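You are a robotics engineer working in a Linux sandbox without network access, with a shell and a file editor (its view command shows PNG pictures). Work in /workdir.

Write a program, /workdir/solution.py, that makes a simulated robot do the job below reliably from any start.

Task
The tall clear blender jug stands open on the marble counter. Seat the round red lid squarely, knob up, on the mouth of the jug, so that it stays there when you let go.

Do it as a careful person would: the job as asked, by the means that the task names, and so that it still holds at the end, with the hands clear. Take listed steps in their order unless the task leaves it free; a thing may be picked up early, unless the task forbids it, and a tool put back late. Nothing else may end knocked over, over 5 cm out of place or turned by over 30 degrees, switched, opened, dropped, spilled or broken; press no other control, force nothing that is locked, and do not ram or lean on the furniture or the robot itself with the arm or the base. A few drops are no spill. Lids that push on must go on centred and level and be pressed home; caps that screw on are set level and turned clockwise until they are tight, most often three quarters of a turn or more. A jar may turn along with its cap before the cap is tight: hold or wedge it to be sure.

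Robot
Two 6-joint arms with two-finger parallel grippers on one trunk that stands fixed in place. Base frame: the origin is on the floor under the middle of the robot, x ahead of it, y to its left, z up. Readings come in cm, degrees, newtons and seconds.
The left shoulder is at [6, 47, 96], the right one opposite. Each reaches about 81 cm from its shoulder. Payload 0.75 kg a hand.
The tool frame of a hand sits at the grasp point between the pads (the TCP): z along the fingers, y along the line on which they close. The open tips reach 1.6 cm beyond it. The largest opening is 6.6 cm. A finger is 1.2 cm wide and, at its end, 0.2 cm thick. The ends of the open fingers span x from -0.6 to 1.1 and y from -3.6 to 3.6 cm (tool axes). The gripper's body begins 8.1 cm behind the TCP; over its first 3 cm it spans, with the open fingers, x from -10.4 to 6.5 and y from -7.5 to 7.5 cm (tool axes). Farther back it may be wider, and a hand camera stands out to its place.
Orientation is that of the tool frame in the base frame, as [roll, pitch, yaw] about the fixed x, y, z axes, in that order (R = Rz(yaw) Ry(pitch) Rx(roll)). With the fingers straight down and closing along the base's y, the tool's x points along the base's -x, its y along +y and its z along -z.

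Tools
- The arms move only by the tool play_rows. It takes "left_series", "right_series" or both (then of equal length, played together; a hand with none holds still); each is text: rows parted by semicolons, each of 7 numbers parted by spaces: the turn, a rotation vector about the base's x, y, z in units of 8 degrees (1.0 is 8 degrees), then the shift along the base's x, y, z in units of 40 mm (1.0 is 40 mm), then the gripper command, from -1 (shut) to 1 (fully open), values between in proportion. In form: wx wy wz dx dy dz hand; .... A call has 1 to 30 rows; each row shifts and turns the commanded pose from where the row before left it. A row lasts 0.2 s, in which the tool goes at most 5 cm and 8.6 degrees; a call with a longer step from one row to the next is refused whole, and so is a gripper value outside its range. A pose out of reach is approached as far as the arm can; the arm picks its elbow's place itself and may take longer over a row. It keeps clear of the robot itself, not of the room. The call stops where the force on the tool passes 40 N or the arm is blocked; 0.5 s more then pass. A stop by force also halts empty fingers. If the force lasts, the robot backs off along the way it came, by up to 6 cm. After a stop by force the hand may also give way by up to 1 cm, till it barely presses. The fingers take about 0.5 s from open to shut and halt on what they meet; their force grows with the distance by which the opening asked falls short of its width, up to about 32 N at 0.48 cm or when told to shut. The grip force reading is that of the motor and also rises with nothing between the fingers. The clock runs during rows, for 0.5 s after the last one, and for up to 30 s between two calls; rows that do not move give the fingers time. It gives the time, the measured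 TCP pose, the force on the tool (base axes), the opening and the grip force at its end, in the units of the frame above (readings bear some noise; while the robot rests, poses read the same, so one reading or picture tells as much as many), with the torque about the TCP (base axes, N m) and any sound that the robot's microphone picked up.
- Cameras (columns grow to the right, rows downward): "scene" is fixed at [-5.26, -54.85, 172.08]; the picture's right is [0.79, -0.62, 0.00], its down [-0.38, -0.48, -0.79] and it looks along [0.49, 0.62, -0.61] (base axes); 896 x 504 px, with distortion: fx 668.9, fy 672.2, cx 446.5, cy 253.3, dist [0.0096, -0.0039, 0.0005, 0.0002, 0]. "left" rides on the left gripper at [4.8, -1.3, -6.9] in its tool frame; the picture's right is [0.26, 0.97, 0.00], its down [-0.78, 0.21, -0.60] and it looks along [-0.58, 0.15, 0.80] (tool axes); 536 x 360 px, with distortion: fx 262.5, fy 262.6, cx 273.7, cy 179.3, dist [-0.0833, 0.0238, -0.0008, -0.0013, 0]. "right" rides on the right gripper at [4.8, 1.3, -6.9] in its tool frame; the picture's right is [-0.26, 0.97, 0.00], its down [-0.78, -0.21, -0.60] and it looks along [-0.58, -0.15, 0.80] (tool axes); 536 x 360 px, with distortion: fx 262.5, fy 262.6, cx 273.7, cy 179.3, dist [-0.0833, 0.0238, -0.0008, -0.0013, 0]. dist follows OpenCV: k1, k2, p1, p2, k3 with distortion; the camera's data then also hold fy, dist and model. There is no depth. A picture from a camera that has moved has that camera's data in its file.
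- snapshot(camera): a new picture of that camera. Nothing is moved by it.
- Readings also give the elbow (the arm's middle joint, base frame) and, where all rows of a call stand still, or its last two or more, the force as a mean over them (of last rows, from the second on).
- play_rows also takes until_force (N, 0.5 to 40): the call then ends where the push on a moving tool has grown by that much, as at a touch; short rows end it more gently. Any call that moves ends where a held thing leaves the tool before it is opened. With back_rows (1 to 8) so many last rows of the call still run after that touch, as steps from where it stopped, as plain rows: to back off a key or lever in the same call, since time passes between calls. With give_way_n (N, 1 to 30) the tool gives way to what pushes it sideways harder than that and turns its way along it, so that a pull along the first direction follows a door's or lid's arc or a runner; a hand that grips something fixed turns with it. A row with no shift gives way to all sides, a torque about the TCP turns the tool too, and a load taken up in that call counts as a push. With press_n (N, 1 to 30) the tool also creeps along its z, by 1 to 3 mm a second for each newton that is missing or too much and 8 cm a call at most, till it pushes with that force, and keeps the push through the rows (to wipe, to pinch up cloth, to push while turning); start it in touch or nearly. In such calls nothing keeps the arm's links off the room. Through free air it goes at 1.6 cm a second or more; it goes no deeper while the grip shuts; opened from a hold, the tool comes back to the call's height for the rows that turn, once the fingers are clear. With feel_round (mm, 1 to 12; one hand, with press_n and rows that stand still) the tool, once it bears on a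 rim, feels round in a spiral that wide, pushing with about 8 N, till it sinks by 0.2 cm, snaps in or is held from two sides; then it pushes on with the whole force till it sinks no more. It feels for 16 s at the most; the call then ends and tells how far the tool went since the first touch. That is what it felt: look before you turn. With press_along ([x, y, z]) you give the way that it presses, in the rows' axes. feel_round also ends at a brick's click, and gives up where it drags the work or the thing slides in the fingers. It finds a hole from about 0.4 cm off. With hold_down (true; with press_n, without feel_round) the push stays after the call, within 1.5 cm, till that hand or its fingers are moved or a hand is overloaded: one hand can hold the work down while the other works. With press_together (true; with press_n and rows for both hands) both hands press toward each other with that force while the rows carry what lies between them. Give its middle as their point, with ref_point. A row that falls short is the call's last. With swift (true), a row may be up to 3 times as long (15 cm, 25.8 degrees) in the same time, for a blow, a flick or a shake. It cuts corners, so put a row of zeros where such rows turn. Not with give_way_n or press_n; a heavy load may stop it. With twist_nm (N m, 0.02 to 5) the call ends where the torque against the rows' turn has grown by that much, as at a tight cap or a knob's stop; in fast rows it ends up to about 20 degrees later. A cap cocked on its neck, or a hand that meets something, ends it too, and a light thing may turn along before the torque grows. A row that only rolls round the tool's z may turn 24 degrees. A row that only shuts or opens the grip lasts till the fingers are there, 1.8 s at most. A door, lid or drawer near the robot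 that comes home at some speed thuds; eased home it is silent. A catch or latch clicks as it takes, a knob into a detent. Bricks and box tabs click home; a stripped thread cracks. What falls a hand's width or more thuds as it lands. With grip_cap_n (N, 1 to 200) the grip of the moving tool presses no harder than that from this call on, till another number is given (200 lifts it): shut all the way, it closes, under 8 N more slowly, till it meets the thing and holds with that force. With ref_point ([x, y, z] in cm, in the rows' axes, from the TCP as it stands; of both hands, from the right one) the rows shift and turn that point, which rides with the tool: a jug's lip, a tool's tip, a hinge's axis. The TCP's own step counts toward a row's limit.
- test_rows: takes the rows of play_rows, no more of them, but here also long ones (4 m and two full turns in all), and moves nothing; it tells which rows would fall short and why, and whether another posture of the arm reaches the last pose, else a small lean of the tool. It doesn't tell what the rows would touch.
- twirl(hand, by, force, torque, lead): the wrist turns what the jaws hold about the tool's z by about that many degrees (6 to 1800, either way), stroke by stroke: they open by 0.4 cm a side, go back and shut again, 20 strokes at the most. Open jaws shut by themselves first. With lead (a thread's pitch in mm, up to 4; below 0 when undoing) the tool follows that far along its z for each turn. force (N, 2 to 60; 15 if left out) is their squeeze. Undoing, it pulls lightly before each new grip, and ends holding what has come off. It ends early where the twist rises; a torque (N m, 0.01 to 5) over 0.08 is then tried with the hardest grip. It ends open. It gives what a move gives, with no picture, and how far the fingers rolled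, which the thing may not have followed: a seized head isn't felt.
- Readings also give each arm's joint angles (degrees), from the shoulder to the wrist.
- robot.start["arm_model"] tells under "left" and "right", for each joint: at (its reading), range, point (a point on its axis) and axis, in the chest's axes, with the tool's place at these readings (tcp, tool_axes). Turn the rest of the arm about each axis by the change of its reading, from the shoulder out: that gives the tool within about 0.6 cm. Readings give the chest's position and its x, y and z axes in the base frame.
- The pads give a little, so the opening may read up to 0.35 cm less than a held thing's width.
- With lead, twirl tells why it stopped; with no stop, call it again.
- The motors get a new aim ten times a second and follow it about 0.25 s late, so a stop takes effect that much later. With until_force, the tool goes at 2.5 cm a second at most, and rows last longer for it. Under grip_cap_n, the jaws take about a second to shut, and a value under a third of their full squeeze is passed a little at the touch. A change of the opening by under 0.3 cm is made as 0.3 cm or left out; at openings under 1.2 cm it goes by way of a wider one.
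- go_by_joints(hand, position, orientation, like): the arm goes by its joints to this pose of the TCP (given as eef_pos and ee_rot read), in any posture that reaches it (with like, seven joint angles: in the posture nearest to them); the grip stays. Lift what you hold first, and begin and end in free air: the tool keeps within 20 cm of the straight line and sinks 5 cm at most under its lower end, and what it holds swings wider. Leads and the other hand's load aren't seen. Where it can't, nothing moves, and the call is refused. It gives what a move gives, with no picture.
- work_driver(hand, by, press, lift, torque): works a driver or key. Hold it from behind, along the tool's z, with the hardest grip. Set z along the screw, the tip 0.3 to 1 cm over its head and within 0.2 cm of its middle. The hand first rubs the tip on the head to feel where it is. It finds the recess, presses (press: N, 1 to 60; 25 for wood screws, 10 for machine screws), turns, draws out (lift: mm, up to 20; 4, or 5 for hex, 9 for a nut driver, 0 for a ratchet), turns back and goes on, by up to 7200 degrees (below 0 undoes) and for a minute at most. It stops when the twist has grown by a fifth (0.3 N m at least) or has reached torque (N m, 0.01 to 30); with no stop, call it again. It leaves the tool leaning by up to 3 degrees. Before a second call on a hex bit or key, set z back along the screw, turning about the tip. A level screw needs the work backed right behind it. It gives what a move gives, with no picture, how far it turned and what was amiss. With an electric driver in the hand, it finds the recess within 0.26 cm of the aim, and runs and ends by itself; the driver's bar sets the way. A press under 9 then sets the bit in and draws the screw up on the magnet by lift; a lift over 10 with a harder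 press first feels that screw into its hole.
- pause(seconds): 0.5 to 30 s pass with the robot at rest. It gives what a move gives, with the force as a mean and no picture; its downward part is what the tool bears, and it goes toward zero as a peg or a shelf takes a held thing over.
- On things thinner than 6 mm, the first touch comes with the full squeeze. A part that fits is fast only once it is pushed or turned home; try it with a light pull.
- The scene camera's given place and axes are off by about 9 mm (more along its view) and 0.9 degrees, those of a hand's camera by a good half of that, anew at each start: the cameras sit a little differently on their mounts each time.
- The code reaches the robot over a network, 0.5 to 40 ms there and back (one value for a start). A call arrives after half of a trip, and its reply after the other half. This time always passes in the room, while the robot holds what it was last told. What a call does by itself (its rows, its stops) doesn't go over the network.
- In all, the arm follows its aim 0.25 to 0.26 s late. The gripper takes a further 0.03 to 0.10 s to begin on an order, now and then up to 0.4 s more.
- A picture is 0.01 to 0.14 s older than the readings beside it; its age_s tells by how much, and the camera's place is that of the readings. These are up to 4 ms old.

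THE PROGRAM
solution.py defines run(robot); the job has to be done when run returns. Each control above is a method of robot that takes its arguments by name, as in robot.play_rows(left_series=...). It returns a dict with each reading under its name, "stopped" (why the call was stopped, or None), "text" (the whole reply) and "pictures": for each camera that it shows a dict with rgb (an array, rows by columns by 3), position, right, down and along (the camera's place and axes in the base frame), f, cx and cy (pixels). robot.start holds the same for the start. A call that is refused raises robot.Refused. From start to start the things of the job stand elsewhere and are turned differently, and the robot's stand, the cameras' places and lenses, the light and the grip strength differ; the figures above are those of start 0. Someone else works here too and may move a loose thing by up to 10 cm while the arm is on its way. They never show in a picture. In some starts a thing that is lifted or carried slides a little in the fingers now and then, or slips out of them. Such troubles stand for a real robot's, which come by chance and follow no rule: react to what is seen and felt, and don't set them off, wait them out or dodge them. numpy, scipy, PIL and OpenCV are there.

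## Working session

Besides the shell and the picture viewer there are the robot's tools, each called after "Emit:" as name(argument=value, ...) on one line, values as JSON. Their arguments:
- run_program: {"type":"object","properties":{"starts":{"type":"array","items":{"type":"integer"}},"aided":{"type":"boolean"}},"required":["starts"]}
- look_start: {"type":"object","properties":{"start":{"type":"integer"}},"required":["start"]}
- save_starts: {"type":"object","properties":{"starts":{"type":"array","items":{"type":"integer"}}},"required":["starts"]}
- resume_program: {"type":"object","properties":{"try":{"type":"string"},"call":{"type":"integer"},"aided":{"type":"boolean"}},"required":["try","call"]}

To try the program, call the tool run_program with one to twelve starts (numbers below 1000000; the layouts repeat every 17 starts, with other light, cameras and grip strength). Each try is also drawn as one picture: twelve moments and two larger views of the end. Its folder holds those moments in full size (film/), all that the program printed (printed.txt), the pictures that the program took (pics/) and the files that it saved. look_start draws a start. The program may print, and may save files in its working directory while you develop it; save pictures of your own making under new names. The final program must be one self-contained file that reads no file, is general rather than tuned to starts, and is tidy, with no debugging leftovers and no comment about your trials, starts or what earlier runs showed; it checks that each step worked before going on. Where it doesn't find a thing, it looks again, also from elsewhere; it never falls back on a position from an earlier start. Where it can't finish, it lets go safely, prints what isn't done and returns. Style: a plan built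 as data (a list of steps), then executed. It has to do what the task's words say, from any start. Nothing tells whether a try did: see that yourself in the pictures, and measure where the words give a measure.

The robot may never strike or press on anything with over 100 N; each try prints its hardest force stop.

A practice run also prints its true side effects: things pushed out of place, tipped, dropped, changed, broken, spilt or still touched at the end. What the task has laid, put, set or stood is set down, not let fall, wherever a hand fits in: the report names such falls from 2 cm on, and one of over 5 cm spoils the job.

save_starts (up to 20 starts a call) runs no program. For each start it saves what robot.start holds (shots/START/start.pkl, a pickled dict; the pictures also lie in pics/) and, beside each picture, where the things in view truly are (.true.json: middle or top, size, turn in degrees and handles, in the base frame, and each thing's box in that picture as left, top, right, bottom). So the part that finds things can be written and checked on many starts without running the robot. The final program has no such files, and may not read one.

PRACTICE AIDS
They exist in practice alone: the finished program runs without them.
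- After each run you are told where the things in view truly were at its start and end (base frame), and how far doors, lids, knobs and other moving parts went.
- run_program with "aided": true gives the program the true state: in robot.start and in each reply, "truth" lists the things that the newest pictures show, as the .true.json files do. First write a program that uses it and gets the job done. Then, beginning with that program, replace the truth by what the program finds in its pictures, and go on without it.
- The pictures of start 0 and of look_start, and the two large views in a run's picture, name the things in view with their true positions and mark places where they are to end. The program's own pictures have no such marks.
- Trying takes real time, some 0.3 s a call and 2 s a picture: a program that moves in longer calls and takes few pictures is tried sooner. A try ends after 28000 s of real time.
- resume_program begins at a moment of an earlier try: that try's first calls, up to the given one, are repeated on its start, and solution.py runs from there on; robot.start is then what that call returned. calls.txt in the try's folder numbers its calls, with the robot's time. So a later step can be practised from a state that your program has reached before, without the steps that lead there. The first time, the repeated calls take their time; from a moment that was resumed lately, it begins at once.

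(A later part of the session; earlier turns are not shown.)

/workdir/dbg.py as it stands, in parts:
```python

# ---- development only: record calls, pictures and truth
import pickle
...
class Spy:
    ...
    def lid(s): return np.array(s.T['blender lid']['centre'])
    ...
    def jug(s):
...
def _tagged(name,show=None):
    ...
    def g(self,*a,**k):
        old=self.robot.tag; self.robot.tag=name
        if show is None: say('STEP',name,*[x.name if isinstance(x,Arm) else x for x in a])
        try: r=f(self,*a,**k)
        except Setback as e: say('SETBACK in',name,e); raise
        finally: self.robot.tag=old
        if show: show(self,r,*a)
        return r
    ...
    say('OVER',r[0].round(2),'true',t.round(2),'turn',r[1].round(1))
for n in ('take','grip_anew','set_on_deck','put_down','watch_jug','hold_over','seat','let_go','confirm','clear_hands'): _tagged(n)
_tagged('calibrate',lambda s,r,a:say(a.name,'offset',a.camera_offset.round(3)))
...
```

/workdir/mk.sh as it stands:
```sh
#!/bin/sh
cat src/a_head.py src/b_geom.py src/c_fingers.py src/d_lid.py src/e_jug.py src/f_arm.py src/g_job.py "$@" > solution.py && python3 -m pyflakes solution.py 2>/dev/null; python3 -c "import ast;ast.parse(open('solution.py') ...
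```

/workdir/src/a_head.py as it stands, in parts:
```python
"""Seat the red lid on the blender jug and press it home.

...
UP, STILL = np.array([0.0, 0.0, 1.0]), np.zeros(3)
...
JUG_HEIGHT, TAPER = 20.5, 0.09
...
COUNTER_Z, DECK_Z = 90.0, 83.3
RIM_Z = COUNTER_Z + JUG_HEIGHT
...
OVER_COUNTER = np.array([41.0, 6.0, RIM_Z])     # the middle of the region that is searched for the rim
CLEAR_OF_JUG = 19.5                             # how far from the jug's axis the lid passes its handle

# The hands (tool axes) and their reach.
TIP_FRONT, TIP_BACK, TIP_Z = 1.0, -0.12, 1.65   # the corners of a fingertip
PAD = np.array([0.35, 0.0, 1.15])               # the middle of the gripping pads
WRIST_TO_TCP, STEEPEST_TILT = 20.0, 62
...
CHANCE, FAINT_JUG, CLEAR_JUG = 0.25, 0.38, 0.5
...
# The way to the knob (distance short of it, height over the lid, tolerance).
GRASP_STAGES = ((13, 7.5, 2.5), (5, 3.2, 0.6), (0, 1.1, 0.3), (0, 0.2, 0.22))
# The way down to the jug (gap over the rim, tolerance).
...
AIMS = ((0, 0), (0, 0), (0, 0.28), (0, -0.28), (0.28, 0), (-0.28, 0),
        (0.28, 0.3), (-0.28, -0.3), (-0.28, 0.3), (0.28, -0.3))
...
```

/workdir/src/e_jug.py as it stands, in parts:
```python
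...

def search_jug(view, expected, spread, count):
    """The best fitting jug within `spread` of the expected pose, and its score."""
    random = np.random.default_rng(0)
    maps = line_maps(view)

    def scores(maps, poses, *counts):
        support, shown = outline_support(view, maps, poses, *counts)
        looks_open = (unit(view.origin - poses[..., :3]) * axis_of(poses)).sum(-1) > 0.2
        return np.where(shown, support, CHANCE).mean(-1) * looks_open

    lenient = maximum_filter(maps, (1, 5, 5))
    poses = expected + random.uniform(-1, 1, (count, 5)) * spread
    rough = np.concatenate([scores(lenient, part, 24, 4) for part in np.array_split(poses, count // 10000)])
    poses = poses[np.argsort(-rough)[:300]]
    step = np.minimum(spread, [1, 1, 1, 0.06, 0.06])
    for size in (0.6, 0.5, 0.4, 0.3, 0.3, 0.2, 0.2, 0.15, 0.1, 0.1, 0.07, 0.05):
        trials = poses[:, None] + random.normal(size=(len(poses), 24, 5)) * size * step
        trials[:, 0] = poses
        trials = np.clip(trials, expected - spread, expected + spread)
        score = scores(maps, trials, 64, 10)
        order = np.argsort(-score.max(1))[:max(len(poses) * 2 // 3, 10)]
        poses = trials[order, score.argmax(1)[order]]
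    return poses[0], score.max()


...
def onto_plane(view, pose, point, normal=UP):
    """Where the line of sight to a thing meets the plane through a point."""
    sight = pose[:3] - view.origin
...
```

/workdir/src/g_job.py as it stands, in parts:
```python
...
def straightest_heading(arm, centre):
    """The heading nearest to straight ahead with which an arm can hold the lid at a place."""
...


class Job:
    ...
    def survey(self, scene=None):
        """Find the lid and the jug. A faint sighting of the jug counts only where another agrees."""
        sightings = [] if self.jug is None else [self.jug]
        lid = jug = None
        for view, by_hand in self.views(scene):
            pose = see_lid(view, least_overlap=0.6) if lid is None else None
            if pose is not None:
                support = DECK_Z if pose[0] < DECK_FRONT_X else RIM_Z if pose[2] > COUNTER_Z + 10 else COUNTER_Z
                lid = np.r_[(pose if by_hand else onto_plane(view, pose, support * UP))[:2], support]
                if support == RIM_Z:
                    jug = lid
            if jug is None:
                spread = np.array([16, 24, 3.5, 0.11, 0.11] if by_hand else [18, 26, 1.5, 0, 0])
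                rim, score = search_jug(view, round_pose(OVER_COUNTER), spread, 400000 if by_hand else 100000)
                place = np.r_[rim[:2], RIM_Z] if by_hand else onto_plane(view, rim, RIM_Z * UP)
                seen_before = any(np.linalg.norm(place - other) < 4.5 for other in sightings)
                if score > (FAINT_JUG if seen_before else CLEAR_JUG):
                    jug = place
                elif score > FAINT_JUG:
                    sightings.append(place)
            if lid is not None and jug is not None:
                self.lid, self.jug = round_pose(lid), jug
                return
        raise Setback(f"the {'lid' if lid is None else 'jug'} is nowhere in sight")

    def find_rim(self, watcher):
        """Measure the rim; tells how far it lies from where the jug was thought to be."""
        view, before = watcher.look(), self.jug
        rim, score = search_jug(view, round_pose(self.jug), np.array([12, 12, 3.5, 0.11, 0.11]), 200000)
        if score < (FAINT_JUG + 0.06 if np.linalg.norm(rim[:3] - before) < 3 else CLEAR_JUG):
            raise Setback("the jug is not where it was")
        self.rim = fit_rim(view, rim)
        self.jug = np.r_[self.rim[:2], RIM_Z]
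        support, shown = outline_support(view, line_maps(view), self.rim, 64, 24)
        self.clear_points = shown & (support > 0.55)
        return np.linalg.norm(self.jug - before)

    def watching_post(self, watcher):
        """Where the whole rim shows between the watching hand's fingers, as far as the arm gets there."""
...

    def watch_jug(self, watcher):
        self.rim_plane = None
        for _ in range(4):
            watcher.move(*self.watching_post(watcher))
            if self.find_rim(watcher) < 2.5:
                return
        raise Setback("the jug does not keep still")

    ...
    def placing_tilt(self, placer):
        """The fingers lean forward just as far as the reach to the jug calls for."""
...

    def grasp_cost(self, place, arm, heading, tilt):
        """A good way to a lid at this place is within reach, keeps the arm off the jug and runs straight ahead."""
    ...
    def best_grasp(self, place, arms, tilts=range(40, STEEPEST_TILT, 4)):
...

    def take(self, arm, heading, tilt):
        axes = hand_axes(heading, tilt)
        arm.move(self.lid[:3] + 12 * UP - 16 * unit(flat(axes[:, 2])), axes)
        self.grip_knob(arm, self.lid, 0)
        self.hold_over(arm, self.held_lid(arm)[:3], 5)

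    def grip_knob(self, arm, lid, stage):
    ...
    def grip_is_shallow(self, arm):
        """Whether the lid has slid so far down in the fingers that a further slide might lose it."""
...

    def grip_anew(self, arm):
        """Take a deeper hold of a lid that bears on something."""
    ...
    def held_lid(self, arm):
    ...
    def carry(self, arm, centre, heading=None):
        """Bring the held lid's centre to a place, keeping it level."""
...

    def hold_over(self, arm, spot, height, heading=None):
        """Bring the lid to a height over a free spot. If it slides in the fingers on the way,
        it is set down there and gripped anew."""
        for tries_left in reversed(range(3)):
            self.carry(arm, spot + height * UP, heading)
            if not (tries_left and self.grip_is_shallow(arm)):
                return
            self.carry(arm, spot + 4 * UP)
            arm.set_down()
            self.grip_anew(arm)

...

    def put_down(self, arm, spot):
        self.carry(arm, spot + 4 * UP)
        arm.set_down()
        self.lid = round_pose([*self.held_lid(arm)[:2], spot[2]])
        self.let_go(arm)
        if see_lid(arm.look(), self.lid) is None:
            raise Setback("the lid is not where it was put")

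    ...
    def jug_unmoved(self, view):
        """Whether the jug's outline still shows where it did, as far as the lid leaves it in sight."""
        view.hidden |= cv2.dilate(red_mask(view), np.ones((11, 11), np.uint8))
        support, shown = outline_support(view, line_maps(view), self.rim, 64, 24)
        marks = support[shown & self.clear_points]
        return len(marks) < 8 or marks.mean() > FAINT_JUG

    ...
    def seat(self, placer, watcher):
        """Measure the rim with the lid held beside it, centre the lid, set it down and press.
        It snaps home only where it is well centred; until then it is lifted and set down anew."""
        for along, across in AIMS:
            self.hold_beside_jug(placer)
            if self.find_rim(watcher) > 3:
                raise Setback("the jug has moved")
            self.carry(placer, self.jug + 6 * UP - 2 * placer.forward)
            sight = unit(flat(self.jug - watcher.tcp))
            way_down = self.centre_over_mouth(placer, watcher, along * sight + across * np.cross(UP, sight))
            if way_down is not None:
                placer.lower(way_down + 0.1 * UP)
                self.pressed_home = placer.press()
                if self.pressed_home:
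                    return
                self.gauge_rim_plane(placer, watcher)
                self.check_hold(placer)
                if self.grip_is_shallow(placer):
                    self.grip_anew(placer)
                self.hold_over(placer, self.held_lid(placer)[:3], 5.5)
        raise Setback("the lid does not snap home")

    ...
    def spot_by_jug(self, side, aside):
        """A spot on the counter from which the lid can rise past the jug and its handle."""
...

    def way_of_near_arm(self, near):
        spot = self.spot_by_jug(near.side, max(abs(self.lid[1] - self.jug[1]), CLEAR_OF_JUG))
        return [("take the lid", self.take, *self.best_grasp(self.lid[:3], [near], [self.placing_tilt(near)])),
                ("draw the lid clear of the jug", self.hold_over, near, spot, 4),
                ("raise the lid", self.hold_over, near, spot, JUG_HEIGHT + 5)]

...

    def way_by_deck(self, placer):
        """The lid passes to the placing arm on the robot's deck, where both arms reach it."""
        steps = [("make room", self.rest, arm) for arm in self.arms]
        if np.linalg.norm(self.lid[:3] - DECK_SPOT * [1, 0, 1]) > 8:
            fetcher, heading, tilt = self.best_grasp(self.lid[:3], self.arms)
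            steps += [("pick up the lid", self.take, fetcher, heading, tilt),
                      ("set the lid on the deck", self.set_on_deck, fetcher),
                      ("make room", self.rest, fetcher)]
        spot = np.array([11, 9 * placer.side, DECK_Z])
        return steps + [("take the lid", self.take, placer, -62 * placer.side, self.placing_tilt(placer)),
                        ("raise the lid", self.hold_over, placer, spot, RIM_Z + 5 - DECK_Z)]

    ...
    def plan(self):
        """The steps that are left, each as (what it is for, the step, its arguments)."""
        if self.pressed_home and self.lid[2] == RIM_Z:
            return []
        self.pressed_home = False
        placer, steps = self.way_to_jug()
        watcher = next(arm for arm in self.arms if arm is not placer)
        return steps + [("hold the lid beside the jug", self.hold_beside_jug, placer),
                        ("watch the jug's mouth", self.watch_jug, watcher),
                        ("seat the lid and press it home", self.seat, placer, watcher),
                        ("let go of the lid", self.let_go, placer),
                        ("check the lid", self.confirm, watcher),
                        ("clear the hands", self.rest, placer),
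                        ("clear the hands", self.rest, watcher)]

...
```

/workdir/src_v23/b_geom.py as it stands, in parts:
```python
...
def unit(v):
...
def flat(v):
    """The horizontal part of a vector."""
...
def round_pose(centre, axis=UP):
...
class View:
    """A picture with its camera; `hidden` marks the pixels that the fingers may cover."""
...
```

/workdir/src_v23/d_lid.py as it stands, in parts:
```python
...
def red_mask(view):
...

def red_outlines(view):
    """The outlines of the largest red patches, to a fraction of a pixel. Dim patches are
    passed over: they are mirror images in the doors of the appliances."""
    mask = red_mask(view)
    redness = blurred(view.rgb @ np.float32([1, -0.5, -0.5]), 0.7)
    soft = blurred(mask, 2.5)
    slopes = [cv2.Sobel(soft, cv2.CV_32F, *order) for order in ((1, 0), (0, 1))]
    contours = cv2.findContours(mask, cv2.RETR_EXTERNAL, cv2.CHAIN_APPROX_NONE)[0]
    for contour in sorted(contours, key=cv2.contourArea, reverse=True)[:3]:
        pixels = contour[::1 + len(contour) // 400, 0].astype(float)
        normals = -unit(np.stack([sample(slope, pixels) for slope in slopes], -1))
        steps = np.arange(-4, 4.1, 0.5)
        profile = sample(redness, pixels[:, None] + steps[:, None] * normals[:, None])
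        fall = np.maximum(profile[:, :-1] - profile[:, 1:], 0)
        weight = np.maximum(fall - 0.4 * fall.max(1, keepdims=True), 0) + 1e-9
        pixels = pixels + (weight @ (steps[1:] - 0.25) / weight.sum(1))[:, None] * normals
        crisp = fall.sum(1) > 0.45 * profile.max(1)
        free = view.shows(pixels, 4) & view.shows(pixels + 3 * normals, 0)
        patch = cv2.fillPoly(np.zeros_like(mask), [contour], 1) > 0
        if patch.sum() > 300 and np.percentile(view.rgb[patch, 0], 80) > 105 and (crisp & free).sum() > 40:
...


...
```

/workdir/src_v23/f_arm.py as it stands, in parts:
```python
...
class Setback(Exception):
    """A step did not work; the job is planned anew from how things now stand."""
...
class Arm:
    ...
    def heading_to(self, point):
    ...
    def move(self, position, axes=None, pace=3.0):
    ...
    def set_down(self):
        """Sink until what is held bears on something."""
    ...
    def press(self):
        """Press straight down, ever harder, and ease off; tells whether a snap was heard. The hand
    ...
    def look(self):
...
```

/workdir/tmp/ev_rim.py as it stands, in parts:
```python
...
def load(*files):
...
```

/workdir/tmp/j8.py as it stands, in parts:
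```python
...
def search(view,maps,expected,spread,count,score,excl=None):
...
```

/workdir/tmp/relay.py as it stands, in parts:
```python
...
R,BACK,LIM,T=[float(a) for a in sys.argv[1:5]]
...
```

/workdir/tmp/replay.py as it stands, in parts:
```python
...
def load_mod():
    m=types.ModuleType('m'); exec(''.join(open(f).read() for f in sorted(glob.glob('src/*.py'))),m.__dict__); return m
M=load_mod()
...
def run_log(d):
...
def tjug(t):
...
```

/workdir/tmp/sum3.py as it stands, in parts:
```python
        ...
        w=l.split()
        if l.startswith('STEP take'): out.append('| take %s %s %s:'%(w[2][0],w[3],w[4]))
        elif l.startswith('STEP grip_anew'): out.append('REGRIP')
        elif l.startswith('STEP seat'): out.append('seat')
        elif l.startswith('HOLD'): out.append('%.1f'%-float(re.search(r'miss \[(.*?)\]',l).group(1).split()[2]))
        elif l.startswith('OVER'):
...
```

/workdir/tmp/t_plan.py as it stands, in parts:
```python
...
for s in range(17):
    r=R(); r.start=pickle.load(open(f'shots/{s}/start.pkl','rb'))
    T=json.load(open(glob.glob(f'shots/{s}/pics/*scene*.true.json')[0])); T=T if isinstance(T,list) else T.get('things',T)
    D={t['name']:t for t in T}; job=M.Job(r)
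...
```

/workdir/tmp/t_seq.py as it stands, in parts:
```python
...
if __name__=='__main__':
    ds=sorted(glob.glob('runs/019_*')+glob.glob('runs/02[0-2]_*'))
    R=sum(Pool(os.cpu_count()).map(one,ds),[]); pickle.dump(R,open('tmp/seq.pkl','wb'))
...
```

```bash
cd /workdir && rm -rf src_v24 && cp -r src src_v24 && cat > tmp/ed.py <<'E'
def sub(f,a,b):
    s=open(f).read(); assert s.count(a)==1,(f,a,s.count(a)); open(f,'w').write(s.replace(a,b))
def between(f,a,b,new):
    s=open(f).read(); i=s.index(a); j=s.index(b,i); open(f,'w').write(s[:i]+new+s[j:])
h,d,e,f,g='src/a_head.py','src/d_lid.py','src/e_jug.py','src/f_arm.py','src/g_job.py'
E
python3 - <<'E'
import sys; sys.path.insert(0,'tmp')
from ed import *
sub(e,'score = scores(maps, trials, 64, 10)','score = scores(maps, trials, 64, 4)')
sub(d,'''def red_outlines(view):''','''def mask_lid(view):
    view.hidden |= cv2.dilate(red_mask(view), np.ones((11, 11), np.uint8))


def red_outlines(view):''')
sub(g,'        view.hidden |= cv2.dilate(red_mask(view), np.ones((11, 11), np.uint8))\n','        mask_lid(view)\n')
between(g,'        view, before = watcher.look(), self.jug\n','        if score < (FAINT','''        view, before, score = watcher.look(), self.jug, 0
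        mask_lid(view)
        if self.rim is not None:
            rim, score = search_jug(view, self.rim, np.array([1, 1, 0.4, 0.02, 0.02]), 10000)
        if score < CLEAR_JUG:
            rim, score = search_jug(view, round_pose(self.jug), np.array([12, 12, 3.5, 0.11, 0.11]), 200000)
''')
between(g,'    def watch_jug(self','            if self.find_rim(watcher) < 2.5','''    def watch_jug(self, watcher):
        for _ in range(4):
            self.rim = self.rim_plane = None
            watcher.move(*self.watching_post(watcher))
''')
sub(g,'        self.hold_over(arm, self.held_lid(arm)[:3], 5)\n','        self.lift(arm, [self.held_lid(arm)[:3] + 5 * UP])\n')
between(g,'    def hold_over(','    def put_down(','''    def lift(self, arm, places, headings=None):
        """Carry the lid through these places, of which the first is just over something to stand on.
        If it slides in the fingers on the way, it is set down there and gripped anew."""
        stations = list(zip(places, headings or [None] * len(places)))
        for tries_left in reversed(range(4)):
            for count, station in enumerate(stations):
                self.carry(arm, *station)
                if tries_left and self.grip_is_shallow(arm):
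                    break
            else:
                return
            for station in reversed(stations[:count]):
                self.carry(arm, *station)
            arm.set_down()
            self.grip_anew(arm)

    def hold_over_jug(self, placer):
        way = unit(flat(self.jug - placer.shoulder))
        self.lift(placer, [self.jug + HOVER * UP - 1.5 * way], [placer.heading_to(self.jug)])

''')
between(g,'        """Measure the rim with the lid held beside','            sight = unit(flat(self.jug - watcher.tcp))','''        """Centre the lid, set it down and press. It snaps home only where it is well centred;
        until then it is lifted off the rim and set down anew."""
        for along, across in AIMS:
''')
sub(g,'''                self.hold_over(placer, self.held_lid(placer)[:3], 5.5)
''','''            self.lift(placer, [flat(self.held_lid(placer)[:3]) + (RIM_Z + HOVER) * UP])
            if self.find_rim(watcher) > 3:
                raise Setback("the jug has moved")
''')
between(g,'    def way_of_near_arm(','    def way_by_deck(','''    def way_up(self, arm, spot):
        """The steps that raise the held lid from a spot by the jug. The hand keeps off the jug
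        by pointing as straight ahead as its reach allows."""
        places = [spot + height * UP for height in (4, 13, JUG_HEIGHT)]
        top = self.jug + 15 * unit(flat(spot - self.jug)) + HOVER * UP
        return [("raise the lid", self.lift, arm, places, [straightest_heading(arm, place) for place in places]),
                ("raise the lid", self.carry, arm, top, straightest_heading(arm, top))]

    def way_of_near_arm(self, near):
        spot = self.spot_by_jug(near.side, max(abs(self.lid[1] - self.jug[1]), CLEAR_OF_JUG))
        grasp = self.best_grasp(self.lid[:3], [near], [self.placing_tilt(near)])
        return [("take the lid", self.take, *grasp)] + self.way_up(near, spot)

    def way_of_far_arm(self, near, far):
        """The far arm reaches across in front of the jug. If need be, the near arm first brings
        the lid within its reach."""
        spot = self.spot_by_jug(near.side, CLEAR_OF_JUG)
        grasp, at_spot = (self.best_grasp(place, [far], [STEEPEST_TILT]) for place in (self.lid[:3], spot))
        steps = [("make room", self.rest, far)]
        if self.grasp_cost(self.lid[:3], *grasp) > self.grasp_cost(spot, *at_spot) + 1:
            grasp = at_spot
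            steps += [("pick up the lid", self.take, *self.best_grasp(self.lid[:3], [near])),
                      ("set the lid down by the jug", self.put_down, near, spot),
                      ("make room", self.rest, near)]
        return steps + [("take the lid", self.take, *grasp)] + self.way_up(far, spot)

''')
sub(g,'''        spot = np.array([11, 9 * placer.side, DECK_Z])
''','''        places = [np.array([11, 9 * placer.side, z]) for z in (DECK_Z + 5, RIM_Z + HOVER)]
''')
sub(g,'self.hold_over, placer, spot, RIM_Z + 5 - DECK_Z)]','self.lift, placer, places)]')
sub(g,'("hold the lid beside the jug", self.hold_beside_jug, placer)','("bring the lid over the jug", self.hold_over_jug, placer)')
sub(h,'(0, 0.2, 0.22))','(0, 0.08, 0.22))')
sub(h,'''
# The hands (tool''','''HOVER = 6.0                                     # a height over the rim at which the lid does not hide it

# The hands (tool''')
sub('dbg.py',"'hold_over','seat'","'lift','hold_over_jug','seat'")
sub('dbg.py',"if isinstance(x,Arm) else x for x in a])","if isinstance(x,Arm) else np.round(x,1).tolist() for x in a])")
E
./mk.sh dbg.py; cat > tmp/ev_survey.py <<'E'
import sys; sys.path.insert(0,'tmp')
from replay import *
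import json,inspect
from multiprocessing import Pool
items=[]
for p in sorted(glob.glob('shots/*/start.pkl')):
    s=p.split('/')[1]; items.append(('shot',s))
for d in sorted(glob.glob('runs/016_*')+glob.glob('runs/019_*')+glob.glob('runs/02[0234]_*')): items.append(('run',d))
src=''.join(open(f).read() for f in sorted(glob.glob('src/*.py')))
O=types.ModuleType('o'); exec(src.replace('trials, 64, 4)','trials, 64, 10)'),O.__dict__)
def both(v,hand,tj):
    out=[]
    for m in (O,M):
        sp=np.array([16, 24, 3.5, 0.11, 0.11] if hand else [18, 26, 1.5, 0, 0])
        rim,sc=m.search_jug(v,M.round_pose(M.OVER_COUNTER),sp,400000 if hand else 100000)
        pl=np.r_[rim[:2],110.5] if hand else M.onto_plane(v,rim,110.5*M.UP)
        out+=[np.linalg.norm(pl-tj),sc]
    return out
def one(it):
    k,s=it
    if k=='shot':
        st=pickle.load(open(f'shots/{s}/start.pkl','rb')); T=json.load(open(glob.glob(f'shots/{s}/pics/*scene*.true.json')[0])); T=T if isinstance(T,list) else T.get('things',T)
        return [('scene',s,*both(M.View(st['pictures']['scene']),False,tjug({t['name']:t for t in T})))]
    L,off=run_log(s); out=[]
    for i,e in enumerate(L):
        if e['tag']=='survey' and e['cam']!='scene' and 'blender jug' in e['truth'] and len(out)<2: out.append(('hand',s[5:]+':%d'%i,*both(look(e,off)[0],True,tjug(e['truth']))))
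    return out
with Pool(2) as p: R=sum(p.map(one,items,1),[])
for kind in ('scene','hand'):
    A=np.array([r[2:] for r in R if r[0]==kind]); print(kind,len(A))
    for j,n in ((0,'old'),(2,'new')):
        ok=A[:,j]<4.5; print('  ',n,'right',ok.sum(),'clear',(ok&(A[:,j+1]>.5)).sum(),'true scores',np.percentile(A[ok,j+1],[0,10,50]).round(2),'err',np.percentile(A[ok,j],[50,90]).round(1),'false',[(round(a,1),round(b,2)) for a,b in A[~ok][:,j:j+2].tolist()])
E
time python3 tmp/ev_survey.py
```

```text
scene 60
   old right 59 clear 57 true scores [0.48 0.52 0.58] err [1.5 3. ] false [(4.8, 0.56)]
   new right 55 clear 53 true scores [0.49 0.53 0.6 ] err [1.5 3. ] false [(9.5, 0.54), (34.8, 0.55), (4.8, 0.55), (10.8, 0.56), (12.0, 0.54)]
hand 10
   old right 8 clear 8 true scores [0.59 0.6  0.61] err [1.7 2.8] false [(5.1, 0.49), (5.2, 0.47)]
   new right 8 clear 8 true scores [0.59 0.59 0.6 ] err [1.7 3. ] false [(7.0, 0.48), (7.2, 0.47)]
real	3m1.023s
user	5m44.098s
sys	0m11.205s
```

```bash
cd /workdir && python3 - <<'E'
import sys; sys.path.insert(0,'tmp')
from ed import *
sub(e,'''def search_jug(view, expected, spread, count):
    """The best fitting jug within `spread` of the expected pose, and its score."""''','''def search_jug(view, expected, spread, count, side_count=4):
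    """The best fitting jug within `spread` of the expected pose, and its score. From close by
    the sides should count little, as streaks in the wall look just like them."""''')
sub(e,'score = scores(maps, trials, 64, 4)','score = scores(maps, trials, 64, side_count)')
between(g,'        """Find the lid and the jug. A faint','        lid = jug = None','''        """Find the lid and the jug. A faint sighting of the jug counts only where another agrees,
        and so does one by the distant scene camera once something has gone wrong."""
        sightings = [] if self.rim is None else [self.jug]
''')
between(g,'                rim, score = search_jug(view, round_pose(OVER_COUNTER)','                    jug = place','''                rim, score = search_jug(view, round_pose(OVER_COUNTER), spread, 400000 if by_hand else 100000, 10)
                place = np.r_[rim[:2], RIM_Z] if by_hand else onto_plane(view, rim, RIM_Z * UP)
                seen_before = any(np.linalg.norm(place - other) < 4.5 for other in sightings)
                if (score > FAINT_JUG and seen_before) or (score > CLEAR_JUG and (by_hand or self.jug is None)):
''')
sub('tmp/sum3.py',"elif l.startswith('STEP seat'): out.append('seat')","elif l.startswith('STEP seat'): out.append('seat')\n        elif l.startswith('STEP hold_over_jug'): out.append('over')")
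sub('tmp/sum3.py',"%(w[2][0],w[3],w[4]))","%(w[2][0],w[3],w[4]))\n        elif 'held thing left' in l and l.startswith('    #'): out.append('SLIP(z %s)'%re.search(r'at \\[.*?, .*?, (.*?)\\]',l).group(1))")
E
./mk.sh dbg.py; python3 tmp/t_plan.py 2>&1 | head -3 | cut -c1-300
```

```text
0 near 63.5 far 57.0 rest(l) take(r 0 40) put_down(r [46 -7 90]) rest(r) take(l -12 62) lift(l [[ 46  -7  94]
 [ 46  -7 103]
 [ 46  -7 110]] [ -4 -14 -30]) carry(l [ 46  -3 116] -28)
```

Emit:
run_program(starts=[1,10,12,13,17,26], aided=true)

```text
start 1: the program ran to its end; ended at 241 s after 217 calls; force stops 0; side effects: none; picture: runs/025_start1/film.png
truly, at the start (base frame, cm): blender lid middle [50.2, -14.4, 92.0], turned 86.0 degrees; blender jug middle [47.8, 4.6, 100.3], turned 87.0 degrees; wine bottle cap middle [50.5, -49.5, 121.1], turned -90.0 degrees; wine bottle middle [50.5, -49.5, 106.3], turned -90.0 degrees; kitchen roll middle [50.0, -37.0, 102.7], turned -90.0 degrees; wine cooler middle [50.5, -49.5, 99.5], turned -90.0 degrees; kitchen roll stand middle [50.0, -37.0, 106.7], turned -90.0 degrees; pale green towel middle [50.3, 41.5, 90.7], its own corners [[41.8, 63.2, 90.7], [41.8, 19.8, 90.7], [58.8, 19.9, 90.7], [58.7, 63.1, 90.7]], 100% lying open; white tray middle [50.3, 42.5, 91.3], turned -90.0 degrees; mini oven door middle [63.3, 41.2, 106.1], turned to 0.0 degrees (shut 0.0, open 80.0); air fryer heat dial middle [64.7, -39.5, 114.0], turned to 0.0 degrees (shut 0.0, open 270.0); sandwich press switch middle [66.0, 30.0, 119.1], turned to -0.0 degrees (shut 0.0, open 20.0); microwave start key middle [62.6, -24.8, 106.5], slid to -0.0 (shut 0.0, open 0.3); water box tap button middle [40.4, 80.5, 95.7], slid to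 -0.0 (shut 0.0, open 0.4); microwave stop key middle [62.6, -24.8, 102.5], slid to -0.0 (shut 0.0, open 0.3); water box middle [50.0, 80.5, 104.5], turned -90.0 degrees
truly, at the end (base frame, cm): blender lid middle [49.8, 4.4, 112.5], turned 129.0 degrees; blender jug middle [47.9, 4.5, 100.3], turned 88.0 degrees; kitchen roll middle [50.0, -37.0, 102.7], turned -90.0 degrees
truly, parts that move: mini oven door turns from 0 (shut) to 80 (open) degrees: 0 at the start, 0 to 0 on the way, 0 at the end; air fryer heat dial turns from 0 (shut) to 270 (open) degrees: 0 at the start, 0 to 0 on the way, 0 at the end; sandwich press switch turns from 0 (shut) to 20 (open) degrees: -0 at the start, -0 to -0 on the way, -0 at the end; microwave start key slides from 0 (shut) to 3 (open) mm: -0 at the start, -0 to -0 on the way, -0 at the end; water box tap button slides from 0 (shut) to 4 (open) mm: -0 at the start, -0 to -0 on the way, -0 at the end; microwave stop key slides from 0 (shut) to 3 (open) mm: -0 at the start, -0 to -0 on the way, -0 at the end; mini oven heat dial turns from 0 (shut) to 250 (open) degrees: 0 at the start, 0 to 0 on the way, 0 at the end; mini oven mode dial turns from 0 (shut) to 120 (open) degrees: 0 at the start, 0 to 0 on the way, 0 at the end
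Could not raise the lid: the right arm stopped in row 1 (right hand): the held thing left the tool; the commanded pose is now the measured one.
Could not raise the lid: the right arm stopped in row 5 (right hand): the held thing left the tool; the commanded pose is now the measured one.
Could not raise the lid: the right arm stopped in row 2 (right hand): the held thing left the tool; the commanded pose is now the measured one.
The lid is pressed home on the jug.

start 10: the program ran to its end; ended at 100 s after 91 calls; force stops 0; side effects: none; picture: runs/025_start10/film.png
truly, at the start (base frame, cm): blender lid middle [36.3, -9.2, 92.0], turned -163.0 degrees; blender jug middle [34.7, 12.0, 100.3], turned -65.0 degrees; wine bottle cap middle [35.5, -44.5, 121.1], turned -90.0 degrees; wine bottle middle [35.5, -44.5, 106.3], turned -90.0 degrees; wine cooler middle [35.5, -44.5, 99.5], turned -90.0 degrees; air fryer timer middle [49.7, -44.5, 114.0], turned to 0.0 degrees (shut 0.0, open 240.0); kitchen roll middle [35.0, -32.0, 102.7], turned -90.0 degrees; mini oven door middle [48.3, 46.2, 106.1], turned to 0.0 degrees (shut 0.0, open 80.0); air fryer heat dial middle [49.7, -34.5, 114.0], turned to 0.0 degrees (shut 0.0, open 270.0); kitchen roll stand middle [35.0, -32.0, 106.7], turned -90.0 degrees; pale green towel middle [35.3, 46.5, 90.7], its own corners [[26.8, 68.2, 90.7], [26.8, 24.8, 90.7], [43.8, 24.9, 90.7], [43.7, 68.1, 90.7]], 100% lying open; white tray middle [35.3, 47.5, 91.3], turned -90.0 degrees; sandwich press lid middle [60.0, 42.5, 124.1], turned to -0.0 degrees (shut 0.0, open 48.0); wooden board middle [61.5, 42.5, 116.6], turned -90.0 degrees; sandwich press middle [60.5, 42.5, 119.7], turned -90.0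 degrees; air fryer basket middle [56.4, -39.5, 97.8], slid to 0.0 (shut 0.0, open 19.0)
truly, at the end (base frame, cm): blender lid middle [33.0, 11.2, 112.5], turned -104.0 degrees; blender jug middle [34.8, 12.0, 100.3], turned -66.0 degrees; kitchen roll middle [35.0, -32.0, 102.7], turned -90.0 degrees; kitchen roll stand middle [35.0, -32.0, 106.7], turned -90.0 degrees; wine bottle cap middle [35.5, -44.5, 121.1], turned -90.0 degrees; wine bottle middle [35.5, -44.5, 106.3], turned -90.0 degrees; wine cooler middle [35.5, -44.5, 99.5], turned -90.0 degrees; mini oven heat dial middle [47.2, 25.7, 111.0], turned to 0.0 degrees (shut 0.0, open 250.0); mini oven mode dial middle [47.2, 25.7, 104.0], turned to 0.0 degrees (shut 0.0, open 120.0); pale green towel middle [35.3, 46.5, 90.7], its own corners [[26.8, 68.2, 90.7], [26.8, 24.8, 90.7], [43.8, 24.9, 90.7], [43.7, 68.1, 90.7]], 100% lying open; white tray middle [35.3, 47.5, 91.3], turned -90.0 degrees; mini oven timer middle [47.2, 25.7, 97.0], turned to 0.0 degrees (shut 0.0, open 240.0); microwave start key middle [47.6, -19.8, 106.5], slid to -0.0 (shut 0.0, open 0.3); air fryer heat dial middle [49.7, -34.5, 114.0], turned to 0.0 degrees (shut 0.0, open 270.0); microwave stop key middle [47.6, -19.8, 102.5], slid to -0.0 (shut 0.0, open 0.3); sandwich press switch middle [51.0, 35.0, 119.1], turned to -0.0 degrees (shut 0.0, open 20.0)
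truly, parts that move: air fryer timer turns from 0 (shut) to 240 (open) degrees: 0 at the start, 0 to 0 on the way, 0 at the end; mini oven door turns from 0 (shut) to 80 (open) degrees: 0 at the start, 0 to 0 on the way, 0 at the end; air fryer heat dial turns from 0 (shut) to 270 (open) degrees: 0 at the start, 0 to 0 on the way, 0 at the end; sandwich press lid turns from 0 (shut) to 48 (open) degrees: -0 at the start, -0 to -0 on the way, -0 at the end; air fryer basket slides from 0 (shut) to 190 (open) mm: 0 at the start, 0 to 0 on the way, 0 at the end; mini oven timer turns from 0 (shut) to 240 (open) degrees: 0 at the start, 0 to 0 on the way, 0 at the end; microwave start key slides from 0 (shut) to 3 (open) mm: -0 at the start, -0 to -0 on the way, -0 at the end; microwave stop key slides from 0 (shut) to 3 (open) mm: -0 at the start, -0 to -0 on the way, -0 at the end
The lid is pressed home on the jug.

start 12: the program ran to its end; ended at 164 s after 160 calls; force stops 0; side effects: none; picture: runs/025_start12/film.png
truly, at the start (base frame, cm): blender lid middle [42.3, -17.0, 92.0], turned 179.0 degrees; blender jug middle [41.6, 7.3, 100.3], turned -179.0 degrees; wine bottle cap middle [45.5, -49.5, 121.1], turned -90.0 degrees; wine bottle middle [45.5, -49.5, 106.3], turned -90.0 degrees; kitchen roll middle [45.0, -37.0, 102.7], turned -90.0 degrees; wine cooler middle [45.5, -49.5, 99.5], turned -90.0 degrees; kitchen roll stand middle [45.0, -37.0, 106.7], turned -90.0 degrees; air fryer timer middle [59.7, -49.5, 114.0], turned to 0.0 degrees (shut 0.0, open 240.0); pale green towel middle [45.3, 41.5, 90.7], its own corners [[36.8, 63.2, 90.7], [36.8, 19.8, 90.7], [53.8, 19.9, 90.7], [53.7, 63.1, 90.7]], 100% lying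 open; white tray middle [45.3, 42.5, 91.3], turned -90.0 degrees; mini oven door middle [58.3, 41.2, 106.1], turned to 0.0 degrees (shut 0.0, open 80.0); air fryer heat dial middle [59.7, -39.5, 114.0], turned to 0.0 degrees (shut 0.0, open 270.0); sandwich press switch middle [61.0, 30.0, 119.1], turned to -0.0 degrees (shut 0.0, open 20.0); microwave start key middle [57.6, -24.8, 106.5], slid to -0.0 (shut 0.0, open 0.3); microwave stop key middle [57.6, -24.8, 102.5], slid to -0.0 (shut 0.0, open 0.3); mini oven heat dial middle [57.2, 20.7, 111.0], turned to 0.0 degrees (shut 0.0, open 250.0)
truly, at the end (base frame, cm): blender lid middle [41.7, 9.3, 112.5], turned -128.0 degrees; blender jug middle [41.7, 7.3, 100.3], turned -179.0 degrees; kitchen roll middle [45.0, -37.0, 102.7], turned -90.0 degrees; kitchen roll stand middle [45.0, -37.0, 106.7], turned -90.0 degrees; wine bottle cap middle [45.5, -49.5, 121.1], turned -90.0 degrees; wine bottle middle [45.5, -49.5, 106.3], turned -90.0 degrees; pale green towel middle [45.3, 41.5, 90.7], its own corners [[36.8, 63.2, 90.7], [36.8, 19.8, 90.7], [53.8, 19.9, 90.7], [53.7, 63.1, 90.7]], 100% lying open; wine cooler middle [45.5, -49.5, 99.5], turned -90.0 degrees; white tray middle [45.3, 42.5, 91.3], turned -90.0 degrees
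truly, parts that move: air fryer timer turns from 0 (shut) to 240 (open) degrees: 0 at the start, 0 to 0 on the way, 0 at the end; mini oven door turns from 0 (shut) to 80 (open) degrees: 0 at the start, 0 to 0 on the way, 0 at the end; air fryer heat dial turns from 0 (shut) to 270 (open) degrees: 0 at the start, 0 to 0 on the way, 0 at the end; sandwich press switch turns from 0 (shut) to 20 (open) degrees: -0 at the start, -0 to -0 on the way, -0 at the end; microwave start key slides from 0 (shut) to 3 (open) mm: -0 at the start, -0 to -0 on the way, -0 at the end; microwave stop key slides from 0 (shut) to 3 (open) mm: -0 at the start, -0 to -0 on the way, -0 at the end; mini oven heat dial turns from 0 (shut) to 250 (open) degrees: 0 at the start, 0 to 0 on the way, 0 at the end; mini oven mode dial turns from 0 (shut) to 120 (open) degrees: 0 at the start, 0 to 0 on the way, 0 at the end
Could not take the lid: the lid has moved.
The lid is pressed home on the jug.

start 13: the program ran to its end; ended at 149 s after 141 calls; force stops 0; side effects: none; picture: runs/025_start13/film.png
truly, at the start (base frame, cm): blender lid middle [43.4, -14.6, 92.0], turned 175.0 degrees; blender jug middle [44.0, 5.2, 100.3], turned 166.0 degrees; wine bottle cap middle [45.5, -49.5, 121.1], turned -90.0 degrees; wine bottle middle [45.5, -49.5, 106.3], turned -90.0 degrees; kitchen roll middle [45.0, -37.0, 102.7], turned -90.0 degrees; wine cooler middle [45.5, -49.5, 99.5], turned -90.0 degrees; kitchen roll stand middle [45.0, -37.0, 106.7], turned -90.0 degrees; pale green towel middle [45.3, 41.5, 90.7], its own corners [[36.8, 63.2, 90.7], [36.8, 19.8, 90.7], [53.8, 19.9, 90.7], [53.7, 63.1, 90.7]], 100% lying open; air fryer timer middle [59.7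, -49.5, 114.0], turned to 0.0 degrees (shut 0.0, open 240.0); white tray middle [45.3, 42.5, 91.3], turned -90.0 degrees; mini oven door middle [58.3, 41.2, 106.1], turned to 0.0 degrees (shut 0.0, open 80.0); air fryer heat dial middle [59.7, -39.5, 114.0], turned to 0.0 degrees (shut 0.0, open 270.0); sandwich press switch middle [61.0, 30.0, 119.1], turned to -0.0 degrees (shut 0.0, open 20.0); microwave start key middle [57.6, -24.8, 106.5], slid to -0.0 (shut 0.0, open 0.3); microwave stop key middle [57.6, -24.8, 102.5], slid to -0.0 (shut 0.0, open 0.3); mini oven heat dial middle [57.2, 20.7, 111.0], turned to 0.0 degrees (shut 0.0, open 250.0)
truly, at the end (base frame, cm): blender lid middle [44.7, 6.9, 112.5], turned -133.0 degrees; blender jug middle [44.1, 5.1, 100.3], turned 163.0 degrees; kitchen roll middle [45.0, -37.0, 102.7], turned -90.0 degrees; kitchen roll stand middle [45.0, -37.0, 106.7], turned -90.0 degrees; wine bottle cap middle [45.5, -49.5, 121.1], turned -90.0 degrees; wine bottle middle [45.5, -49.5, 106.3], turned -90.0 degrees; pale green towel middle [45.3, 41.5, 90.7], its own corners [[36.8, 63.2, 90.7], [36.8, 19.8, 90.7], [53.8, 19.9, 90.7], [53.7, 63.1, 90.7]], 100% lying open; wine cooler middle [45.5, -49.5, 99.5], turned -90.0 degrees; white tray middle [45.3, 42.5, 91.3], turned -90.0 degrees
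truly, parts that move: air fryer timer turns from 0 (shut) to 240 (open) degrees: 0 at the start, 0 to 0 on the way, 0 at the end; mini oven door turns from 0 (shut) to 80 (open) degrees: 0 at the start, 0 to 0 on the way, 0 at the end; air fryer heat dial turns from 0 (shut) to 270 (open) degrees: 0 at the start, 0 to 0 on the way, 0 at the end; sandwich press switch turns from 0 (shut) to 20 (open) degrees: -0 at the start, -0 to -0 on the way, -0 at the end; microwave start key slides from 0 (shut) to 3 (open) mm: -0 at the start, -0 to -0 on the way, -0 at the end; microwave stop key slides from 0 (shut) to 3 (open) mm: -0 at the start, -0 to -0 on the way, -0 at the end; mini oven heat dial turns from 0 (shut) to 250 (open) degrees: 0 at the start, 0 to 0 on the way, 0 at the end; mini oven mode dial turns from 0 (shut) to 120 (open) degrees: 0 at the start, 0 to 0 on the way, 0 at the end
Could not take the lid: the lid has moved.
The lid is pressed home on the jug.

start 17: the program ran to its end; ended at 299 s after 341 calls; force stops 0; side effects: none; picture: runs/025_start17/film.png
truly, at the start (base frame, cm): blender lid middle [51.0, -15.4, 92.0], turned 15.0 degrees; blender jug middle [48.8, 10.1, 100.3], turned -175.0 degrees; wine bottle cap middle [50.5, -44.5, 121.1], turned -90.0 degrees; wine bottle middle [50.5, -44.5, 106.3], turned -90.0 degrees; wine cooler middle [50.5, -44.5, 99.5], turned -90.0 degrees; kitchen roll middle [50.0, -32.0, 102.7], turned -90.0 degrees; kitchen roll stand middle [50.0, -32.0, 106.7], turned -90.0 degrees; pale green towel middle [50.3, 46.5, 90.7], its own corners [[41.8, 68.2, 90.7], [41.8, 24.8, 90.7], [58.8, 24.9, 90.7], [58.7, 68.1, 90.7]], 100% lying open; white tray middle [50.3,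 47.5, 91.3], turned -90.0 degrees; air fryer timer middle [64.7, -44.5, 114.0], turned to 0.0 degrees (shut 0.0, open 240.0); mini oven door middle [63.3, 46.2, 106.1], turned to 0.0 degrees (shut 0.0, open 80.0); air fryer heat dial middle [64.7, -34.5, 114.0], turned to 0.0 degrees (shut 0.0, open 270.0); sandwich press switch middle [66.0, 35.0, 119.1], turned to -0.0 degrees (shut 0.0, open 20.0); mini oven heat dial middle [62.2, 25.7, 111.0], turned to 0.0 degrees (shut 0.0, open 250.0); mini oven mode dial middle [62.2, 25.7, 104.0], turned to 0.0 degrees (shut 0.0, open 120.0); mini oven timer middle [62.2, 25.7, 97.0], turned to 0.0 degrees (shut 0.0, open 240.0)
truly, at the end (base frame, cm): blender lid middle [48.7, 12.0, 112.5], turned 1.0 degrees; blender jug middle [48.8, 10.1, 100.3], turned -175.0 degrees; kitchen roll middle [50.0, -32.0, 102.7], turned -90.0 degrees; kitchen roll stand middle [50.0, -32.0, 106.7], turned -90.0 degrees; wine bottle cap middle [50.5, -44.5, 121.1], turned -90.0 degrees; wine bottle middle [50.5, -44.5, 106.3], turned -90.0 degrees
truly, parts that move: air fryer timer turns from 0 (shut) to 240 (open) degrees: 0 at the start, 0 to 0 on the way, 0 at the end; mini oven door turns from 0 (shut) to 80 (open) degrees: 0 at the start, 0 to 0 on the way, 0 at the end; air fryer heat dial turns from 0 (shut) to 270 (open) degrees: 0 at the start, 0 to 0 on the way, 0 at the end; sandwich press switch turns from 0 (shut) to 20 (open) degrees: -0 at the start, -0 to -0 on the way, -0 at the end; mini oven heat dial turns from 0 (shut) to 250 (open) degrees: 0 at the start, 0 to 0 on the way, 0 at the end; mini oven mode dial turns from 0 (shut) to 120 (open) degrees: 0 at the start, 0 to 0 on the way, 0 at the end; mini oven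 timer turns from 0 (shut) to 240 (open) degrees: 0 at the start, 0 to 0 on the way, 0 at the end; water box tap button slides from 0 (shut) to 4 (open) mm: -0 at the start, -0 to -0 on the way, -0 at the end
Could not pick up the lid: the lid has moved.
Could not raise the lid: the left arm stopped in row 1 (left hand): the held thing left the tool; the commanded pose is now the measured one.
The lid is pressed home on the jug.

start 26: the program ran to its end; ended at 100 s after 95 calls; force stops 1, the hardest at 40 N; side effects: none; picture: runs/025_start26/film.png
truly, at the start (base frame, cm): blender lid middle [45.5, -10.0, 92.0], turned 130.0 degrees; blender jug middle [46.4, 14.9, 100.3], turned 147.0 degrees; wine bottle cap middle [45.5, -39.5, 121.1], turned -90.0 degrees; wine bottle middle [45.5, -39.5, 106.3], turned -90.0 degrees; wine cooler middle [45.5, -39.5, 99.5], turned -90.0 degrees; kitchen roll middle [45.0, -27.0, 102.7], turned -90.0 degrees; pale green towel middle [45.3, 51.5, 90.7], its own corners [[36.8, 73.2, 90.7], [36.8, 29.8, 90.7], [53.8, 29.9, 90.7], [53.7, 73.1, 90.7]], 100% lying open; white tray middle [45.3, 52.5, 91.3], turned -90.0 degrees; mini oven door middle [58.3, 51.2, 106.1], turned to 0.0 degrees (shut 0.0, open 80.0); air fryer timer middle [59.7, -39.5, 114.0], turned to 0.0 degrees (shut 0.0, open 240.0); sandwich press switch middle [61.0, 40.0, 119.1], turned to -0.0 degrees (shut 0.0, open 20.0); mini oven heat dial middle [57.2, 30.7, 111.0], turned to 0.0 degrees (shut 0.0, open 250.0); kitchen roll stand middle [45.0, -27.0, 106.7], turned -90.0 degrees; mini oven mode dial middle [57.2, 30.7, 104.0], turned to 0.0 degrees (shut 0.0, open 120.0); air fryer heat dial middle [59.7, -29.5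, 114.0], turned to 0.0 degrees (shut 0.0, open 270.0); mini oven timer middle [57.2, 30.7, 97.0], turned to 0.0 degrees (shut 0.0, open 240.0)
truly, at the end (base frame, cm): blender lid middle [47.5, 16.5, 112.5], turned 106.0 degrees; blender jug middle [46.5, 14.8, 100.3], turned 147.0 degrees; kitchen roll middle [45.0, -27.0, 102.7], turned -90.0 degrees; wine bottle cap middle [45.5, -39.5, 121.1], turned -90.0 degrees; wine bottle middle [45.5, -39.5, 106.3], turned -90.0 degrees; kitchen roll stand middle [45.0, -27.0, 106.7], turned -90.0 degrees; wine cooler middle [45.5, -39.5, 99.5], turned -90.0 degrees
truly, parts that move: mini oven door turns from 0 (shut) to 80 (open) degrees: 0 at the start, 0 to 0 on the way, 0 at the end; air fryer timer turns from 0 (shut) to 240 (open) degrees: 0 at the start, 0 to 0 on the way, 0 at the end; sandwich press switch turns from 0 (shut) to 20 (open) degrees: -0 at the start, -0 to -0 on the way, -0 at the end; mini oven heat dial turns from 0 (shut) to 250 (open) degrees: 0 at the start, 0 to 0 on the way, 0 at the end; mini oven mode dial turns from 0 (shut) to 120 (open) degrees: 0 at the start, 0 to 0 on the way, 0 at the end; air fryer heat dial turns from 0 (shut) to 270 (open) degrees: 0 at the start, 0 to 0 on the way, 0 at the end; mini oven timer turns from 0 (shut) to 240 (open) degrees: 0 at the start, 0 to 0 on the way, 0 at the end; sandwich press lid turns from 0 (shut) to 48 (open) degrees: -0 at the start, -0 to -0 on the way, -0 at the end
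The lid is pressed home on the jug.
```

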